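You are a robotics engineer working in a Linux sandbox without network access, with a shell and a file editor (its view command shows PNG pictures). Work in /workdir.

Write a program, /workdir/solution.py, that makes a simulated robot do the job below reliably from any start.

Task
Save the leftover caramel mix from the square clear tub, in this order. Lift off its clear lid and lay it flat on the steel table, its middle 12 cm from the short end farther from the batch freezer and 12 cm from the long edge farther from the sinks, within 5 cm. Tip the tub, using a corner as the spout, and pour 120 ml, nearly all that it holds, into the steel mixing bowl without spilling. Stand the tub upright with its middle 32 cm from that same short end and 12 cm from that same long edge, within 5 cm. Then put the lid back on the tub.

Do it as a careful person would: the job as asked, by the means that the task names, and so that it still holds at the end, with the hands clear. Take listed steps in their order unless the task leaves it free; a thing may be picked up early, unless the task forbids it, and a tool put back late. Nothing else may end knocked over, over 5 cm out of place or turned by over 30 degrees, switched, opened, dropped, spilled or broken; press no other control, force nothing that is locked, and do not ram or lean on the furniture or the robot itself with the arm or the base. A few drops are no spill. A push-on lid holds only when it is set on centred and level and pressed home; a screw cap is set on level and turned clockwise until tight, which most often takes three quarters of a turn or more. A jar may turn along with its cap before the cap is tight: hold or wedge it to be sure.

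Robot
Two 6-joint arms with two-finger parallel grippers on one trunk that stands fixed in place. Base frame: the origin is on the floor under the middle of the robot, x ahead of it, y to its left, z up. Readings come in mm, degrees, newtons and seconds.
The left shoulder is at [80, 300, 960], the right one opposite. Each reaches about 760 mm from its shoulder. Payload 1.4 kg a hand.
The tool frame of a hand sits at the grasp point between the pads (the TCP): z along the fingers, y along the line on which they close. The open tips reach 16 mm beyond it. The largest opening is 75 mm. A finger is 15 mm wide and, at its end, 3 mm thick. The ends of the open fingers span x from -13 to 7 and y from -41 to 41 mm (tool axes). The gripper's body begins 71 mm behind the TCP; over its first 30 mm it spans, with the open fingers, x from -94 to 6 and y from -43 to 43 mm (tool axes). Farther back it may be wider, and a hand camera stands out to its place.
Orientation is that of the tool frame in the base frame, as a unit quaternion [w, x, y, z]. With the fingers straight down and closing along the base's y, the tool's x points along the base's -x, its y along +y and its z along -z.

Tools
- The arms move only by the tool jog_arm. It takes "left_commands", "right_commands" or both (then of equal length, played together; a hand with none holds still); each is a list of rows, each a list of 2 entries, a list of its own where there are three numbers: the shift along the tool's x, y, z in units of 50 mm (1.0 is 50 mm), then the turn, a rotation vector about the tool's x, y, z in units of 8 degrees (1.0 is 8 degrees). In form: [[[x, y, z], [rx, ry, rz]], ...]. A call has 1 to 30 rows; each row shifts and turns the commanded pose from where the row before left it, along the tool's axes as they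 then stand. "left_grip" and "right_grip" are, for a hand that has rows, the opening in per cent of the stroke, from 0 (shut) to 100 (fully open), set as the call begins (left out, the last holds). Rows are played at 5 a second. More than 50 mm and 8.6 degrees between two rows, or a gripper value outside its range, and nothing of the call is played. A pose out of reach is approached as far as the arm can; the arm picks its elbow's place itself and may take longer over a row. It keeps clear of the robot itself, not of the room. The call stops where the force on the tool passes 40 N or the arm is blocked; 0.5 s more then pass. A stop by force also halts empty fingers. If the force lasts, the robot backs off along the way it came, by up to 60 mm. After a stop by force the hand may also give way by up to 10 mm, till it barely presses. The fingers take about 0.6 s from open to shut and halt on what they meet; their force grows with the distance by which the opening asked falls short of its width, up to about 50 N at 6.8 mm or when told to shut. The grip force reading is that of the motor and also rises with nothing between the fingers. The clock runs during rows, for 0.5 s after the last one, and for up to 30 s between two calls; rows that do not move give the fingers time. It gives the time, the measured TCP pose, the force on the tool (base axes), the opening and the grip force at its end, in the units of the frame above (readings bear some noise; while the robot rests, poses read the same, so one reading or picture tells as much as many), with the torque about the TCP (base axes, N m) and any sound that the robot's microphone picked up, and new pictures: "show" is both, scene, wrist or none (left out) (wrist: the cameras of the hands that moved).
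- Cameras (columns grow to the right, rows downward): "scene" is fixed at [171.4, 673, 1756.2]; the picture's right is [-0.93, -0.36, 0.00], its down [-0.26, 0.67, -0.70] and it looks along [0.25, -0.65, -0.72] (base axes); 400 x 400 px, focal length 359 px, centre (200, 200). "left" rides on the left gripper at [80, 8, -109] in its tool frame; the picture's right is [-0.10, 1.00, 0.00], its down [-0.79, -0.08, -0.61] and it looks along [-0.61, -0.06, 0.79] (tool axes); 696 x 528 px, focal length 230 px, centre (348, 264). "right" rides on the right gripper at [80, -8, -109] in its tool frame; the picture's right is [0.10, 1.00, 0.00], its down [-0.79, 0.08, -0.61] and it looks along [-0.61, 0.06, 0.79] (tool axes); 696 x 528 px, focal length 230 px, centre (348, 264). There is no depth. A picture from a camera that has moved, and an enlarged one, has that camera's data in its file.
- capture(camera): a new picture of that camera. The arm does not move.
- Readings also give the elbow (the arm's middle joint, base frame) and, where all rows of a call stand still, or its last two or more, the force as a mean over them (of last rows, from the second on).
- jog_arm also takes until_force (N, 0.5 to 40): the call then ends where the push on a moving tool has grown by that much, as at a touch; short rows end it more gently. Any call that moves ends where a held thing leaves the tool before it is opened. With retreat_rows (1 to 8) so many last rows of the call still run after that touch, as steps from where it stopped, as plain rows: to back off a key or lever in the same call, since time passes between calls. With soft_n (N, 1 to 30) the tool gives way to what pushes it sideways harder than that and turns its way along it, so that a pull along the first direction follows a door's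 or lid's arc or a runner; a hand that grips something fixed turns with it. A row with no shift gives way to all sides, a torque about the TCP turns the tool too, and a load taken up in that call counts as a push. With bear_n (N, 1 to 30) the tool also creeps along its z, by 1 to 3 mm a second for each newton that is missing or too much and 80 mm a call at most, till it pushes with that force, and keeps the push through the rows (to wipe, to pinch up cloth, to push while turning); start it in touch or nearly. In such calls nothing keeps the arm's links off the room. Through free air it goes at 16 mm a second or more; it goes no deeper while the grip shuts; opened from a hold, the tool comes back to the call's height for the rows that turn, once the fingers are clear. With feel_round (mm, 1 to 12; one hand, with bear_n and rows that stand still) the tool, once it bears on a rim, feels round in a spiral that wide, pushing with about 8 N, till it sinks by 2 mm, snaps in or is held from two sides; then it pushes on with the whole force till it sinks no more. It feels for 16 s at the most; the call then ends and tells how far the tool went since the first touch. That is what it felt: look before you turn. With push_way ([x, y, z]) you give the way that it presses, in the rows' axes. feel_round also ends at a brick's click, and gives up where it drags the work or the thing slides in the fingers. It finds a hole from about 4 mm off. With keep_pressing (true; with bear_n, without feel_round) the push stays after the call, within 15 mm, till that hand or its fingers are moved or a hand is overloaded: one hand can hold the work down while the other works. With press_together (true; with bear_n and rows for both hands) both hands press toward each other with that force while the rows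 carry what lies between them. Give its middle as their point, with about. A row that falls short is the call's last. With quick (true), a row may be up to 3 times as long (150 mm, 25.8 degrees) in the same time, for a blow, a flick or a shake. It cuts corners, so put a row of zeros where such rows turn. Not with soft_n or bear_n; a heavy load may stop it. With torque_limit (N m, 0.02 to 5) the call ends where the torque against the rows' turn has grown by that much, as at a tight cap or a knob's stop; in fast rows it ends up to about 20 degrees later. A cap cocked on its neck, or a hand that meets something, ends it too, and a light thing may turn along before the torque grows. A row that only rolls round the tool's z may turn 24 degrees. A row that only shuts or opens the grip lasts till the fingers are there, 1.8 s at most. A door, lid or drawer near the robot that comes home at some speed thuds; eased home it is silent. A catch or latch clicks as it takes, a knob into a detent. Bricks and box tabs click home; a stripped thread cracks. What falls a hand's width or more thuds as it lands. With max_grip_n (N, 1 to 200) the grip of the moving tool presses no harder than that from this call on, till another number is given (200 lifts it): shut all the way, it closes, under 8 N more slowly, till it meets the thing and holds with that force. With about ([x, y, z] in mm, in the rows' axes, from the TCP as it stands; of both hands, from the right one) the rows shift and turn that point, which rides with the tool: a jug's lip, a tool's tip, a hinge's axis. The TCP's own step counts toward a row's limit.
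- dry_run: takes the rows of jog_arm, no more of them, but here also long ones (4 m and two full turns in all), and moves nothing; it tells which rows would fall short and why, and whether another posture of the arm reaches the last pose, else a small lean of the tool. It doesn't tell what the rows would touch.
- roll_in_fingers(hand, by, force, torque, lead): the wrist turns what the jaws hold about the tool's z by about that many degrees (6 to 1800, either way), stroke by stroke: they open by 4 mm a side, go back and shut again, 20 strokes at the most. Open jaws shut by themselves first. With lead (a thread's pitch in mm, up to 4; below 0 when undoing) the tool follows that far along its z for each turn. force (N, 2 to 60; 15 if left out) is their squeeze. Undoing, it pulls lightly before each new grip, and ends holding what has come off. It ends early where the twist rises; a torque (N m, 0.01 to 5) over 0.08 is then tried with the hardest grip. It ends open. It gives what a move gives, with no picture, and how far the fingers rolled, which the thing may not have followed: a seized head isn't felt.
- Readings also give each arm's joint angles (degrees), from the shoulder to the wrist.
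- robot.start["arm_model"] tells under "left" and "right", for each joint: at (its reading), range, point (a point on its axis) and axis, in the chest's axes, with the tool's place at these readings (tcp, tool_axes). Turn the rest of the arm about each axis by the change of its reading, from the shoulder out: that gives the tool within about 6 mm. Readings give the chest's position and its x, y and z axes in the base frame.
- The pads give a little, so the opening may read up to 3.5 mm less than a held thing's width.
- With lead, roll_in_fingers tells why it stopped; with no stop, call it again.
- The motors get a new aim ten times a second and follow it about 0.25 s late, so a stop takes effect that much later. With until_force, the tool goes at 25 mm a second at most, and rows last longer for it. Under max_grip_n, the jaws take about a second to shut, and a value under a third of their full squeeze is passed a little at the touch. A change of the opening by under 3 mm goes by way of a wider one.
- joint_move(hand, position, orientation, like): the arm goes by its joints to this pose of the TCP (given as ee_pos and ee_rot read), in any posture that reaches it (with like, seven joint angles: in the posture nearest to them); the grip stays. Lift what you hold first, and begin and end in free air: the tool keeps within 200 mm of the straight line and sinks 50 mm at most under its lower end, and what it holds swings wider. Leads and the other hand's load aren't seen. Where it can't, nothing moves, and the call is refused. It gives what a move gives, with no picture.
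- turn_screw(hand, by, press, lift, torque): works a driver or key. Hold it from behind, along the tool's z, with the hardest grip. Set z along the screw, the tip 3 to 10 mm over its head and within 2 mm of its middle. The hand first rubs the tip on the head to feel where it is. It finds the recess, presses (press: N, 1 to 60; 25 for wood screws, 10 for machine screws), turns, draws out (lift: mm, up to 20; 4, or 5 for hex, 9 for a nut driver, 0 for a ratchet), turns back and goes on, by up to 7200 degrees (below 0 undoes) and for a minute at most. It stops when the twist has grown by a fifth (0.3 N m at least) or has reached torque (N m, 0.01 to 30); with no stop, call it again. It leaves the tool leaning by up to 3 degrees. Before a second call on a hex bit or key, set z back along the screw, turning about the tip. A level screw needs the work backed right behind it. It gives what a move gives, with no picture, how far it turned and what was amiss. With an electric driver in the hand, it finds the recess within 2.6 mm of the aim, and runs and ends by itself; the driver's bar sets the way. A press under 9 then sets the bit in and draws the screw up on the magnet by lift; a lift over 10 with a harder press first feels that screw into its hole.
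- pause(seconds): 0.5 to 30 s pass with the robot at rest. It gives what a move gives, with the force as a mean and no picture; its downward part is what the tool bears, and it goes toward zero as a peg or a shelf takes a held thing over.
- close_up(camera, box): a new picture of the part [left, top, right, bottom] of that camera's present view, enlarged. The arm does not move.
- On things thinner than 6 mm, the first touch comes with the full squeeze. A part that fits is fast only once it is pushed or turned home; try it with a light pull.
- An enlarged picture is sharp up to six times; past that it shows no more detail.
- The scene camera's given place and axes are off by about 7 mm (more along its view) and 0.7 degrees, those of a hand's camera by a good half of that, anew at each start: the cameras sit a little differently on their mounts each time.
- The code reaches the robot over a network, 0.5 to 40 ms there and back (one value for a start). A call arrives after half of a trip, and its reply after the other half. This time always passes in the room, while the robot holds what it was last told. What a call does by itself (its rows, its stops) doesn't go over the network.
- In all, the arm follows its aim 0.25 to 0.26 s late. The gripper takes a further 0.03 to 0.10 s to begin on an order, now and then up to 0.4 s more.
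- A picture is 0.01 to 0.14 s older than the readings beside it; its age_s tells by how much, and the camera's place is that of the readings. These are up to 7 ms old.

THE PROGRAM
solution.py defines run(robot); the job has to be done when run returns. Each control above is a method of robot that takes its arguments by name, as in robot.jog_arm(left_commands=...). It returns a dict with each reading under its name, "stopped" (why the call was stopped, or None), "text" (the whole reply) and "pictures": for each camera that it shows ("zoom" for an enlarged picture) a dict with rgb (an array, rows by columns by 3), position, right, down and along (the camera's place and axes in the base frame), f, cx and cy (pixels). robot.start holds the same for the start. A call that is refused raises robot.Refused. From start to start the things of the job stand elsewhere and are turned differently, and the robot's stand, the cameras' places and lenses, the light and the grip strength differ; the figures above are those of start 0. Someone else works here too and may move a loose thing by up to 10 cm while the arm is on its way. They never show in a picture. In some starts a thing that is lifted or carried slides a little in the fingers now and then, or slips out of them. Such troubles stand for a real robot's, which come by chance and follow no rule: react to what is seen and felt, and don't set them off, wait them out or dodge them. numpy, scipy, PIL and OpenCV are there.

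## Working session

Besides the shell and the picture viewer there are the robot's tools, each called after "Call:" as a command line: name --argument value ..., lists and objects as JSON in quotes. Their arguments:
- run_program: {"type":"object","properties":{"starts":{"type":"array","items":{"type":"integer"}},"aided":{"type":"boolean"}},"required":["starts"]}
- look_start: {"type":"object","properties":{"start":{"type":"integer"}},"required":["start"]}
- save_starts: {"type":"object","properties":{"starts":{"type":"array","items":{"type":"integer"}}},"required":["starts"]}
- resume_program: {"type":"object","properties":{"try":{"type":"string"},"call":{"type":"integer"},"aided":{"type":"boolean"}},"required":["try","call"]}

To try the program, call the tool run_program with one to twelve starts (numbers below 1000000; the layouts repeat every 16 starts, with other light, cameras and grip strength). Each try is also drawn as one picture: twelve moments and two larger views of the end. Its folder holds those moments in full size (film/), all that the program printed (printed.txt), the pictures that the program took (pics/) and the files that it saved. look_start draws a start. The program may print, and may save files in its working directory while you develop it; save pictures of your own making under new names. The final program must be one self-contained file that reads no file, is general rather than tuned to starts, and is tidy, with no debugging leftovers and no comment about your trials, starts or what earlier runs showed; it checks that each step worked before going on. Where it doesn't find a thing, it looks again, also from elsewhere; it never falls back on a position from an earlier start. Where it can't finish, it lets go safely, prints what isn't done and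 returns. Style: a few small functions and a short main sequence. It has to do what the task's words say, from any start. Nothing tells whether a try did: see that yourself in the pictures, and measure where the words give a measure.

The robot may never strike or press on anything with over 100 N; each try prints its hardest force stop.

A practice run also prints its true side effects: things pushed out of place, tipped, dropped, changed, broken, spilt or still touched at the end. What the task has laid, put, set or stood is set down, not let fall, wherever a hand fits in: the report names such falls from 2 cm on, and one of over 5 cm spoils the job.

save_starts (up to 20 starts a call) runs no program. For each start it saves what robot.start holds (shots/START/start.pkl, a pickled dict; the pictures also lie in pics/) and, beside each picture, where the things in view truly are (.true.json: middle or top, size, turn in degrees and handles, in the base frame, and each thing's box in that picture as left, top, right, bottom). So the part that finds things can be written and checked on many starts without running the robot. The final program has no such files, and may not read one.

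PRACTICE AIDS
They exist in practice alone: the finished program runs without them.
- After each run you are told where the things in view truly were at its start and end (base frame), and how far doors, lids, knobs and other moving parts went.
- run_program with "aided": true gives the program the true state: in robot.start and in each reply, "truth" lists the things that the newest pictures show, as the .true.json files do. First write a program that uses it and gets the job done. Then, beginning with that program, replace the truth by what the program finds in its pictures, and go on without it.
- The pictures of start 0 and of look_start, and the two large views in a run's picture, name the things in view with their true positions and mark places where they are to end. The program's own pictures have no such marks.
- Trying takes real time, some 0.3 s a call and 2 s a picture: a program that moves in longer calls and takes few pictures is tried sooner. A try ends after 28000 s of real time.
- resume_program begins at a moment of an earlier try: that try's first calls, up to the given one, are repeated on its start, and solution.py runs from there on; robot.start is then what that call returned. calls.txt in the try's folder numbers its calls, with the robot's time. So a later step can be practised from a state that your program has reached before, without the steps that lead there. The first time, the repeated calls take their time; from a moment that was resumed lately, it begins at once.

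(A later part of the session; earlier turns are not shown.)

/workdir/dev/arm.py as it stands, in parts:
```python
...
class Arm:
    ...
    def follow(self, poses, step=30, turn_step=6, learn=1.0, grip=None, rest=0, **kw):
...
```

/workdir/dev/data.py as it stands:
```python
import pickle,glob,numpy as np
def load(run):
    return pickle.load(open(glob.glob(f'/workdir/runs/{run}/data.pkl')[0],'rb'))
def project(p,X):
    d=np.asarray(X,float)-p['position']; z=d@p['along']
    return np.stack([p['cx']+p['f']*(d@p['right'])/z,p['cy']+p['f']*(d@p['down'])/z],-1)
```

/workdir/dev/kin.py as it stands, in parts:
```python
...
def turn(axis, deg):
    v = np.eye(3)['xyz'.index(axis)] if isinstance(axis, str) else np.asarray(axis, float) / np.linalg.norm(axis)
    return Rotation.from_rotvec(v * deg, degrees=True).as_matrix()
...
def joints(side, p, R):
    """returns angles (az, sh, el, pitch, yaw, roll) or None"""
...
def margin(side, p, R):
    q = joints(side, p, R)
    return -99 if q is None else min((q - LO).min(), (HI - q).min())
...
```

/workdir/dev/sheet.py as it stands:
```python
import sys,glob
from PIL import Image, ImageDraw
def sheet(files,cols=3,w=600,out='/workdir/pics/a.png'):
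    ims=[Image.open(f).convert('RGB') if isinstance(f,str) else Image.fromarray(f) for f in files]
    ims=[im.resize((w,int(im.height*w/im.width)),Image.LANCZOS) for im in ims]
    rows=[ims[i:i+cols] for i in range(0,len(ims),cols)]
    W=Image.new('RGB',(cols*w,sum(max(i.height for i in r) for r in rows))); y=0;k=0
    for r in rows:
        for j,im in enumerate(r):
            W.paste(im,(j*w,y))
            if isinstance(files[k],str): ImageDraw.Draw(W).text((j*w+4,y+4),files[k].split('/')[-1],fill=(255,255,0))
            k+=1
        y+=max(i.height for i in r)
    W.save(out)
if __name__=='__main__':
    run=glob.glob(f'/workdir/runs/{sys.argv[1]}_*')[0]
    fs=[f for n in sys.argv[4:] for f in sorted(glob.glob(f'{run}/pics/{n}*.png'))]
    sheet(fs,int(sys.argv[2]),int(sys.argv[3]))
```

View /workdir/pics/a.png

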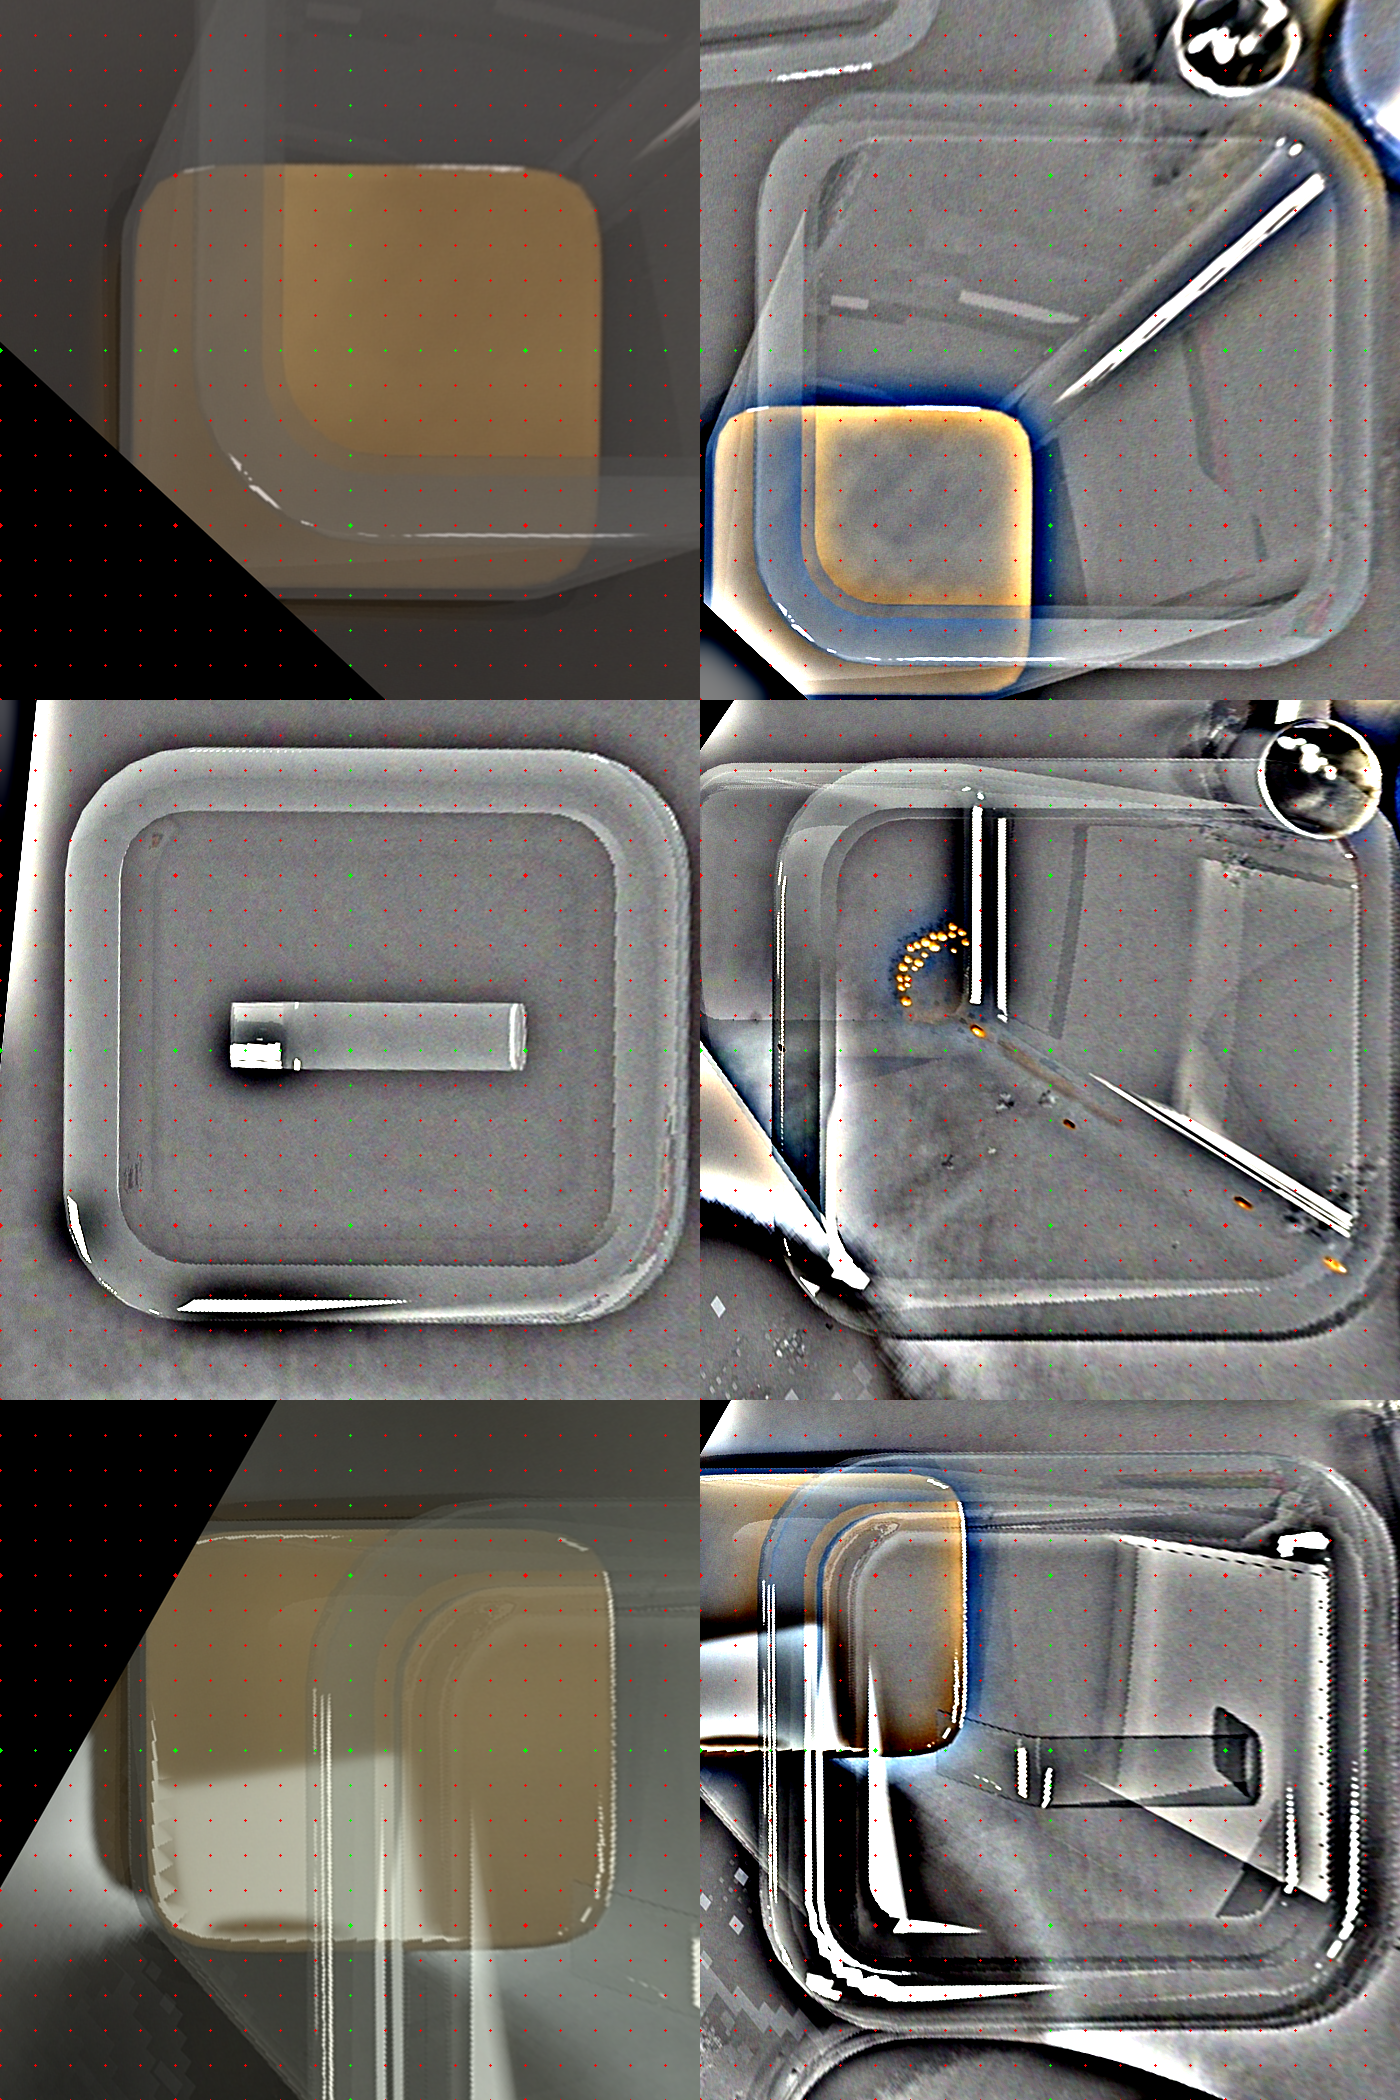

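```bash
cd /workdir/dev; cat > vol.py <<'E'
import numpy as np
from kin import turn
def inside(x,y,z):
    hu=np.interp(z,[1.7,12.7,100],[59.5,66.5,73]); hv=hu-7; r=np.interp(z,[1.7,12.7,100],[10,16,20])
    dx=np.maximum(abs(x)-(hu-r),0); dy=np.maximum(abs(y)-(hv-r),0)
    return np.hypot(dx,dy)<r
x,y,z=np.meshgrid(np.arange(-75,75,1.)+.5,np.arange(-70,70,1.)+.5,np.arange(1.7,100,0.5)+.25)
k=inside(x,y,z); P=np.c_[x[k],y[k],z[k]]
print('fill',(P[:,2]<12.7).sum()*.5/1000,'cap',len(P)*.5/1000)
top=P[P[:,2]>99.4]
for th in range(50,92,2):
    out=[]
    for yaw in (45,40,35):
        up=(turn('y',th)@turn('z',yaw))[2]
        out.append(((P@up)<(top@up).min()).sum()*.5/1000)
    print(th,np.round(out,1))
E
python vol.py; grep -n "pour" ../runs/009_start0/printed.txt | cut -c1-200;  grep -n "pour" ../runs/009_start5/printed.txt | cut -c1-200
python -c "
from data import *
from sheet import sheet
L=[]
for r in ('009_start0','009_start5'):
  D={d['tag']:d for d in load(r)}
  L+=[D[t]['pic']['rgb'] for t in ['pour50_h','pour62_h','pour74_h','pour86_h','pour96_h','poured_h']]
sheet(L,3,600,'/workdir/pics/a.png')"
```

```text
fill 153.782 cap 1663.466
50 [220.2 221.9 230. ]
52 [190.7 192.2 199.7]
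54 [164.7 165.9 172.6]
56 [141.7 142.6 148.3]
58 [121.2 122.  126.8]
60 [103.2 103.8 107.8]
62 [87.2 87.6 90.9]
64 [73.  73.2 75.9]
66 [60.4 60.5 62.7]
68 [49.  49.2 51. ]
70 [39.4 39.3 40.7]
72 [30.8 30.7 31.7]
74 [23.3 23.1 23.9]
76 [16.8 16.6 17.2]
78 [11.4 11.2 11.5]
80 [6.8 6.6 6.8]
82 [3.2 3.  3.1]
84 [0.7 0.6 0.7]
86 [0. 0. 0.]
88 [0. 0. 0.]
90 [0. 0. 0.]
55:pour40 pan lid [496.0, 300.0, 899.0] y0.0 t0 | clear tub [497.0, -123.0, 1128.0] y-23.0 t37 | steel mixing bowl [530.0, -240.0, 952.0] y-90.0 t0
57:pour50 pan lid [496.0, 300.0, 899.0] y0.0 t0 | clear tub [492.0, -124.0, 1137.0] y-16.0 t49 | steel mixing bowl [530.0, -240.0, 952.0] y-90.0 t0
59:pour62 pan lid [496.0, 300.0, 899.0] y0.0 t0 | clear tub [494.0, -133.0, 1143.0] y-8.0 t61 | steel mixing bowl [530.0, -240.0, 952.0] y-90.0 t0
61:pour74 pan lid [496.0, 300.0, 899.0] y0.0 t0 | clear tub [493.0, -147.0, 1149.0] y2.0 t72 | steel mixing bowl [530.0, -240.0, 952.0] y-90.0 t0
63:pour86 pan lid [496.0, 300.0, 899.0] y0.0 t0 | clear tub [497.0, -164.0, 1160.0] y13.0 t84 | steel mixing bowl [530.0, -240.0, 952.0] y-90.0 t0
65:pour96 pan lid [496.0, 300.0, 899.0] y0.0 t0 | clear tub [499.0, -181.0, 1167.0] y23.0 t94 | steel mixing bowl [530.0, -240.0, 952.0] y-90.0 t0
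66:poured pan lid [496.0, 300.0, 899.0] y0.0 t0 | clear tub [499.0, -181.0, 1167.0] y23.0 t95 | steel mixing bowl [530.0, -240.0, 952.0] y-90.0 t0
55:pour40 pan lid [448.0, 300.0, 899.0] y0.0 t0 | clear tub [400.0, -137.0, 1130.0] y-23.0 t37 | steel mixing bowl [439.0, -251.0, 952.0] y-7.0 t0
57:pour50 pan lid [448.0, 300.0, 899.0] y0.0 t0 | clear tub [402.0, -144.0, 1139.0] y-18.0 t48 | steel mixing bowl [439.0, -251.0, 952.0] y-7.0 t0
59:pour62 pan lid [448.0, 300.0, 899.0] y0.0 t0 | clear tub [405.0, -154.0, 1141.0] y-11.0 t59 | steel mixing bowl [439.0, -251.0, 952.0] y-7.0 t0
61:pour74 pan lid [448.0, 300.0, 899.0] y0.0 t0 | clear tub [410.0, -167.0, 1141.0] y-1.0 t71 | steel mixing bowl [439.0, -251.0, 952.0] y-7.0 t0
63:pour86 pan lid [448.0, 300.0, 899.0] y0.0 t0 | clear tub [415.0, -185.0, 1155.0] y11.0 t84 | steel mixing bowl [439.0, -251.0, 952.0] y-7.0 t0
65:pour96 pan lid [448.0, 300.0, 899.0] y0.0 t0 | clear tub [419.0, -201.0, 1161.0] y21.0 t94 | steel mixing bowl [439.0, -251.0, 952.0] y-7.0 t0
66:poured pan lid [448.0, 300.0, 899.0] y0.0 t0 | clear tub [419.0, -201.0, 1161.0] y21.0 t94 | steel mixing bowl [439.0, -251.0, 952.0] y-7.0 t0
```

View /workdir/pics/a.png

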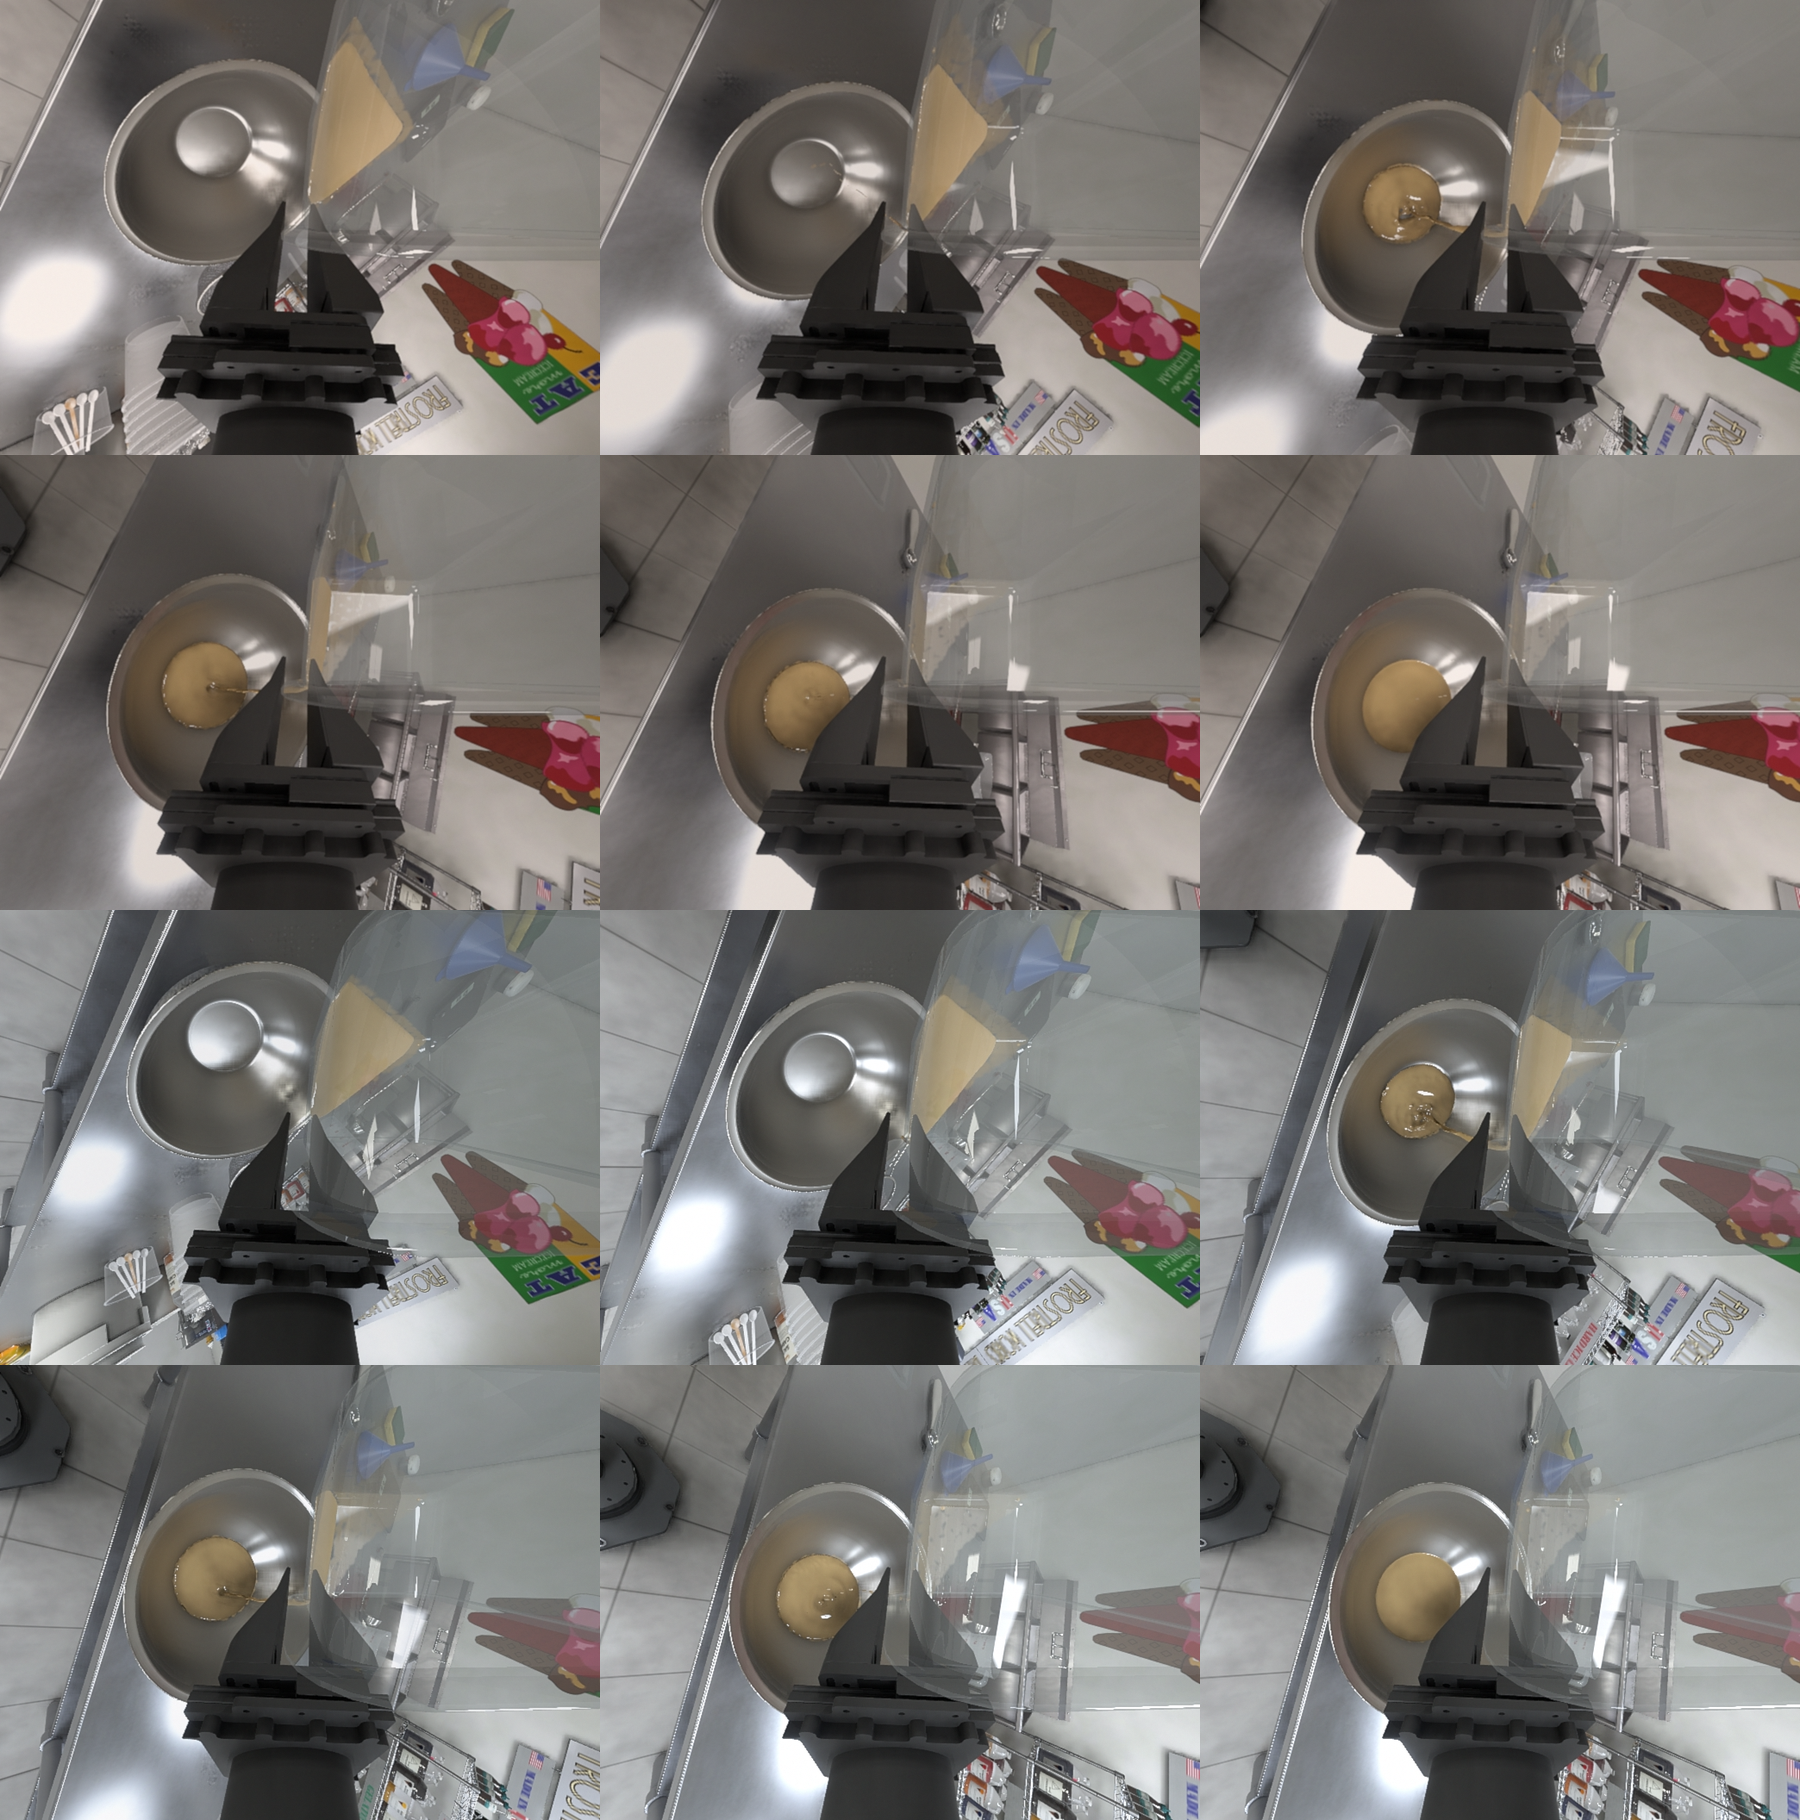

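```bash
cd /workdir/dev; sed -n 55,70p ../runs/009_start0/calls.txt | cut -c1-150; sed -n 44,56p ../runs/009_start0/printed.txt | cut -c1-170
cat > dump.py <<'E'
def run(robot):
    A=Arm(robot,'right'); p,R=A.p.copy(),A.R.copy(); print(p,joints('right',p,R))
    t=[t for t in robot.start['truth'] if t['name']=='clear tub']; print(t)
    S=np.array([590,-60,1120.]); ax=turn('z',-55)[:,1]
    for th in (30,60,80,100):
        try: A.follow([(S+turn(ax,a)@(p-S)+[-40,70,-40],turn(ax,a)@R) for a in (th-15,th)],step=20,turn_step=4)
        except Trouble as e: print(e)
    robot.pause(seconds=15)
E
cat kin.py arm.py dump.py > ../solution.py
```

```text
55 45.7 s capture
56 46.6 s jog_arm
57 47.6 s jog_arm
58 48.7 s jog_arm
59 49.9 s jog_arm
60 49.9 s capture
61 50.9 s jog_arm
62 54.6 s jog_arm
63 54.6 s capture
64 56.0 s jog_arm
65 56.0 s capture
66 58.1 s jog_arm
67 58.2 s capture
68 60.5 s jog_arm
69 60.6 s capture
70 62.9 s jog_arm
   r to [513.7 -62.7 974. ] err [-0.6 -0.4  3.6] rot [ 0.3 -0.2  0.1] lag [-0.1 -0.6  0.4 -0.4 -0.1 -0.1] gap 42.0
tub1in pan lid [496.0, 300.0, 899.0] y0.0 t0 | clear tub [514.0, 11.0, 940.0] y-8.0 t0 | steel mixing bowl [530.0, -240.0, 952.0] y-90.0 t0
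   r to [513.7 -62.7 974. ] err [-0.4 -1.2  3.8] rot [ 0.1 -0.2 -0. ] lag [-0.1 -0.6  0.4 -0.4 -0.1 -0.1] gap 16.9
tub1grip pan lid [496.0, 300.0, 899.0] y0.0 t0 | clear tub [514.0, 14.0, 940.0] y-8.0 t0 | steel mixing bowl [530.0, -240.0, 952.0] y-90.0 t0
   r to [513.7 -62.7 994. ] err [ -5.3  -4.5 -10.3] rot [-1.2  1.7  0.1] lag [-0.1 -0.6 -0.8 -1.1 -0.1  0.1] gap 16.9
   r to [ 513.7  -62.7 1014. ] err [-10.   -7.4 -16.6] rot [-2.8  3.5  0.4] lag [-0.  -1.2 -1.9 -3.8  0.   0.6] gap 16.9
   r to [ 513.7  -62.7 1044. ] err [-0.3 -0.8 -3.7] rot [-0.7  0.5  0.5] lag [ 0.  -1.3 -2.3 -3.7  0.3  1.3] gap 16.9
   r to [ 513.7  -62.7 1074. ] err [-1.4 -1.3  4.6] rot [-0.   0.1  0.2] lag [ 0.1 -1.1 -1.5 -4.6  0.4  1.6] gap 16.9
tub1lift pan lid [496.0, 300.0, 899.0] y0.0 t0 | clear tub [513.0, 13.0, 1039.0] y-8.0 t1 | steel mixing bowl [530.0, -240.0, 952.0] y-90.0 t0
   r to [ 513.7  -62.7 1119. ] err [0.9 1.4 1.9] rot [ 0.2 -0.3  0.5] lag [ 0.1 -1.  -1.4 -4.2  0.7  2. ] gap 16.9
   r to [ 467.5 -198.  1124.8] err [ 4.4 -6.4 -3. ] rot [-2.9  0.2 -1.6] lag [-0.3 -2.3  0.2 -5.1 -2.8  1.8] gap 16.9
pour40 pan lid [496.0, 300.0, 899.0] y0.0 t0 | clear tub [497.0, -123.0, 1128.0] y-23.0 t37 | steel mixing bowl [530.0, -240.0, 952.0] y-90.0 t0
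   r to [ 468.3 -201.  1117.4] err [ 1.5 -3.2 -1.4] rot [-0.9 -0.4 -0.4] lag [-0.2 -2.1 -0.2 -4.6 -3.7  2.1] gap 16.9
```

```bash
cd /workdir/dev; cat > dump.py <<'E'
def run(robot):
    A=Arm(robot,'right'); p,R=A.p.copy(),A.R.copy()
    S=np.array([525,-225,1085.]); ax=turn('z',-72)[:,1]; Z=turn('z',25)
    P=lambda a:(S+[-40,200,-45]+Z@turn(ax,a)@(p-S),Z@turn(ax,a)@R)
    print([round(margin('right',*P(a))) for a in range(0,70,10)])
    for th in (0,20,40,62):
        try: A.follow([P(max(0,th-10)),P(th)],step=20,turn_step=4)
        except Trouble as e: print(e)
    robot.pause(seconds=15)
E
cat kin.py arm.py dump.py > ../solution.py
```

```text
(no output)
```

Call:
resume_program --try "runs/009_start0" --call 63 --aided true

```text
start 0: the program ran to its end; ended at 78 s after 5 calls; force stops 0; side effects: gastro tub tipped; spilled 130 ml or g; gastro tub is still touched; gastro tub doesn't lie flat; something was spilt; picture: runs/014_start0/film.png
truly, at the start (base frame, mm): pan lid middle [514.0, 12.0, 996.0], turned -8.0 degrees; prep table front edge top [504.0, -135.0, 890.0], turned -90.0 degrees; clear tub middle [514.0, 12.0, 940.0], turned -9.0 degrees; steel mixing bowl middle [530.0, -240.0, 952.0], turned -90.0 degrees; ice cream scoop middle [675.0, 260.0, 903.0], turned -86.0 degrees
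truly, at the end (base frame, mm): pan lid middle [496.0, 300.0, 899.0], turned 0.0 degrees; prep table front edge top [504.0, -135.0, 890.0], turned -90.0 degrees; clear tub middle [471.0, -5.0, 1165.0], turned 53.0 degrees; steel mixing bowl middle [530.0, -240.0, 952.0], turned -90.0 degrees; whisk middle [800.0, -80.0, 917.0], turned -87.0 degrees; ice cream scoop middle [675.0, 260.0, 903.0], turned -86.0 degrees
[25, 22, 18, 15, 12, 9, 6]
```

```bash
cd /workdir/dev; cat > dump.py <<'E'
def run(robot):
    A=Arm(robot,'right'); p,R=A.p.copy(),A.R.copy()
    S=np.array([525,-225,1085.]); ax=turn('z',-72)[:,1]; Z=turn('z',25)
    P=lambda a:(S+[-40,200,-45]+Z@turn(ax,a)@(p-S),Z@turn(ax,a)@R)
    for th in (0,12,24,36,45):
        A.follow([P(max(0,th-6)),P(th)],step=20,turn_step=4 if th<20 else 1.5)
    r=robot.pause(seconds=5)
    r=robot.capture(camera='right'); print([t for t in r['truth'] if t['name']=='clear tub'])
    A.follow([P(20),P(0)],step=20,turn_step=4)
    robot.pause(seconds=3)
E
cat kin.py arm.py dump.py > ../solution.py
```

```text
(no output)
```

Call:
resume_program --try "runs/009_start0" --call 63 --aided true

```text
start 0: the program ran to its end; ended at 78 s after 9 calls; force stops 0; side effects: gastro tub tipped; spilled 119 ml or g; gastro tub is still touched; gastro tub doesn't lie flat; something was spilt; picture: runs/015_start0/film.png
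truly, at the start (base frame, mm): pan lid middle [514.0, 12.0, 996.0], turned -8.0 degrees; prep table front edge top [504.0, -135.0, 890.0], turned -90.0 degrees; clear tub middle [514.0, 12.0, 940.0], turned -9.0 degrees; steel mixing bowl middle [530.0, -240.0, 952.0], turned -90.0 degrees; ice cream scoop middle [675.0, 260.0, 903.0], turned -86.0 degrees
truly, at the end (base frame, mm): pan lid middle [496.0, 300.0, 899.0], turned 0.0 degrees; prep table front edge top [504.0, -135.0, 890.0], turned -90.0 degrees; clear tub middle [407.0, 51.0, 1060.0], turned 1.0 degrees; steel mixing bowl middle [530.0, -240.0, 952.0], turned -90.0 degrees; whisk middle [800.0, -80.0, 917.0], turned -87.0 degrees; ice cream scoop middle [675.0, 260.0, 903.0], turned -86.0 degrees
[{'name': 'clear tub', 'centre': [449.0, 19.0, 1146.0], 'size': [176.0, 162.0, 100.0], 'yaw': 35.0, 'tilt': 81, 'foot_top_z': [1020.0, 1272.0]}]
```

```bash
cd /workdir/dev; cat > lay.py <<'E'
import json,glob,numpy as np
def layouts():
    out=[]
    for s in range(16):
        K={}
        for f in glob.glob(f'/workdir/shots/{s}/**/*.true.json',recursive=True):
            j=json.load(open(f)); j=j['things'] if isinstance(j,dict) and 'things' in j else j
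            for t in j: K[t['name']]=t
        e=K['prep table front edge']['top']
        out.append(dict(s=s,corner=np.array([e[0]-124,e[1]+555,890.]),tub=np.array(K['clear tub']['centre'][:2]+[890.]),yaw=K['clear tub']['yaw'],bowl=np.array(K['steel mixing bowl']['centre'][:2]+[890.]),K=K))
    return out
if __name__=='__main__':
    for l in layouts():
        G=l['corner']+[120,-320,0]
        print(l['s'],'corner',l['corner'][:2],'tub',l['tub'][:2],l['yaw'],'bowl',l['bowl'][:2],'d',round(np.linalg.norm(l['tub']-l['bowl'])),'goal',G[:2],'tub-goal',(l['tub']-G)[:2],'tub-corner',(l['tub']-l['corner'])[:2],'bowl-corner',(l['bowl']-l['corner'])[:2])
E
ls ../shots/0 ../shots/0/pics; python lay.py
```

```text
../shots/0:
pics
start.pkl

../shots/0/pics:
000_left.json
000_left.png
000_left.true.json
000_right.json
000_right.png
000_right.true.json
000_scene.json
000_scene.png
000_scene.true.json
0 corner [380. 420.] tub [514.  12.] -9.0 bowl [ 530. -240.] d 253 goal [500. 100.] tub-goal [ 14. -88.] tub-corner [ 134. -408.] bowl-corner [ 150. -660.]
1 corner [530. 470.] tub [594.  71.] -178.0 bowl [ 639. -260.] d 334 goal [650. 150.] tub-goal [-56. -79.] tub-corner [  64. -399.] bowl-corner [ 109. -730.]
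2 corner [380. 420.] tub [509. -10.] -178.0 bowl [ 530. -240.] d 231 goal [500. 100.] tub-goal [   9. -110.] tub-corner [ 129. -430.] bowl-corner [ 150. -660.]
3 corner [330. 420.] tub [560.  54.] 175.0 bowl [ 440. -279.] d 354 goal [450. 100.] tub-goal [110. -46.] tub-corner [ 230. -366.] bowl-corner [ 110. -699.]
4 corner [480. 420.] tub [589. -56.] -10.0 bowl [ 586. -355.] d 299 goal [600. 100.] tub-goal [ -11. -156.] tub-corner [ 109. -476.] bowl-corner [ 106. -775.]
5 corner [330. 420.] tub [558.  53.] 4.0 bowl [ 439. -251.] d 326 goal [450. 100.] tub-goal [108. -47.] tub-corner [ 228. -367.] bowl-corner [ 109. -671.]
6 corner [330. 370.] tub [430. -33.] 172.0 bowl [ 442. -298.] d 265 goal [450.  50.] tub-goal [-20. -83.] tub-corner [ 100. -403.] bowl-corner [ 112. -668.]
7 corner [380. 470.] tub [452.  83.] 173.0 bowl [ 485. -267.] d 352 goal [500. 150.] tub-goal [-48. -67.] tub-corner [  72. -387.] bowl-corner [ 105. -737.]
8 corner [480. 420.] tub [614.   4.] 91.0 bowl [ 595. -320.] d 325 goal [600. 100.] tub-goal [ 14. -96.] tub-corner [ 134. -416.] bowl-corner [ 115. -740.]
9 corner [380. 420.] tub [555.  -7.] -174.0 bowl [ 495. -253.] d 253 goal [500. 100.] tub-goal [  55. -107.] tub-corner [ 175. -427.] bowl-corner [ 115. -673.]
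10 corner [380. 420.] tub [470.   3.] 1.0 bowl [ 490. -293.] d 297 goal [500. 100.] tub-goal [-30. -97.] tub-corner [  90. -417.] bowl-corner [ 110. -713.]
11 corner [380. 420.] tub [458.  20.] 4.0 bowl [ 530. -240.] d 270 goal [500. 100.] tub-goal [-42. -80.] tub-corner [  78. -400.] bowl-corner [ 150. -660.]
12 corner [380. 420.] tub [566. -16.] -82.0 bowl [ 490. -297.] d 291 goal [500. 100.] tub-goal [  66. -116.] tub-corner [ 186. -436.] bowl-corner [ 110. -717.]
13 corner [330. 470.] tub [515.  88.] 175.0 bowl [ 445. -277.] d 372 goal [450. 150.] tub-goal [ 65. -62.] tub-corner [ 185. -382.] bowl-corner [ 115. -747.]
14 corner [380. 420.] tub [459.  -5.] 175.0 bowl [ 530. -240.] d 245 goal [500. 100.] tub-goal [ -41. -105.] tub-corner [  79. -425.] bowl-corner [ 150. -660.]
15 corner [380. 420.] tub [617.  35.] -174.0 bowl [ 530. -240.] d 288 goal [500. 100.] tub-goal [117. -65.] tub-corner [ 237. -385.] bowl-corner [ 150. -660.]
```

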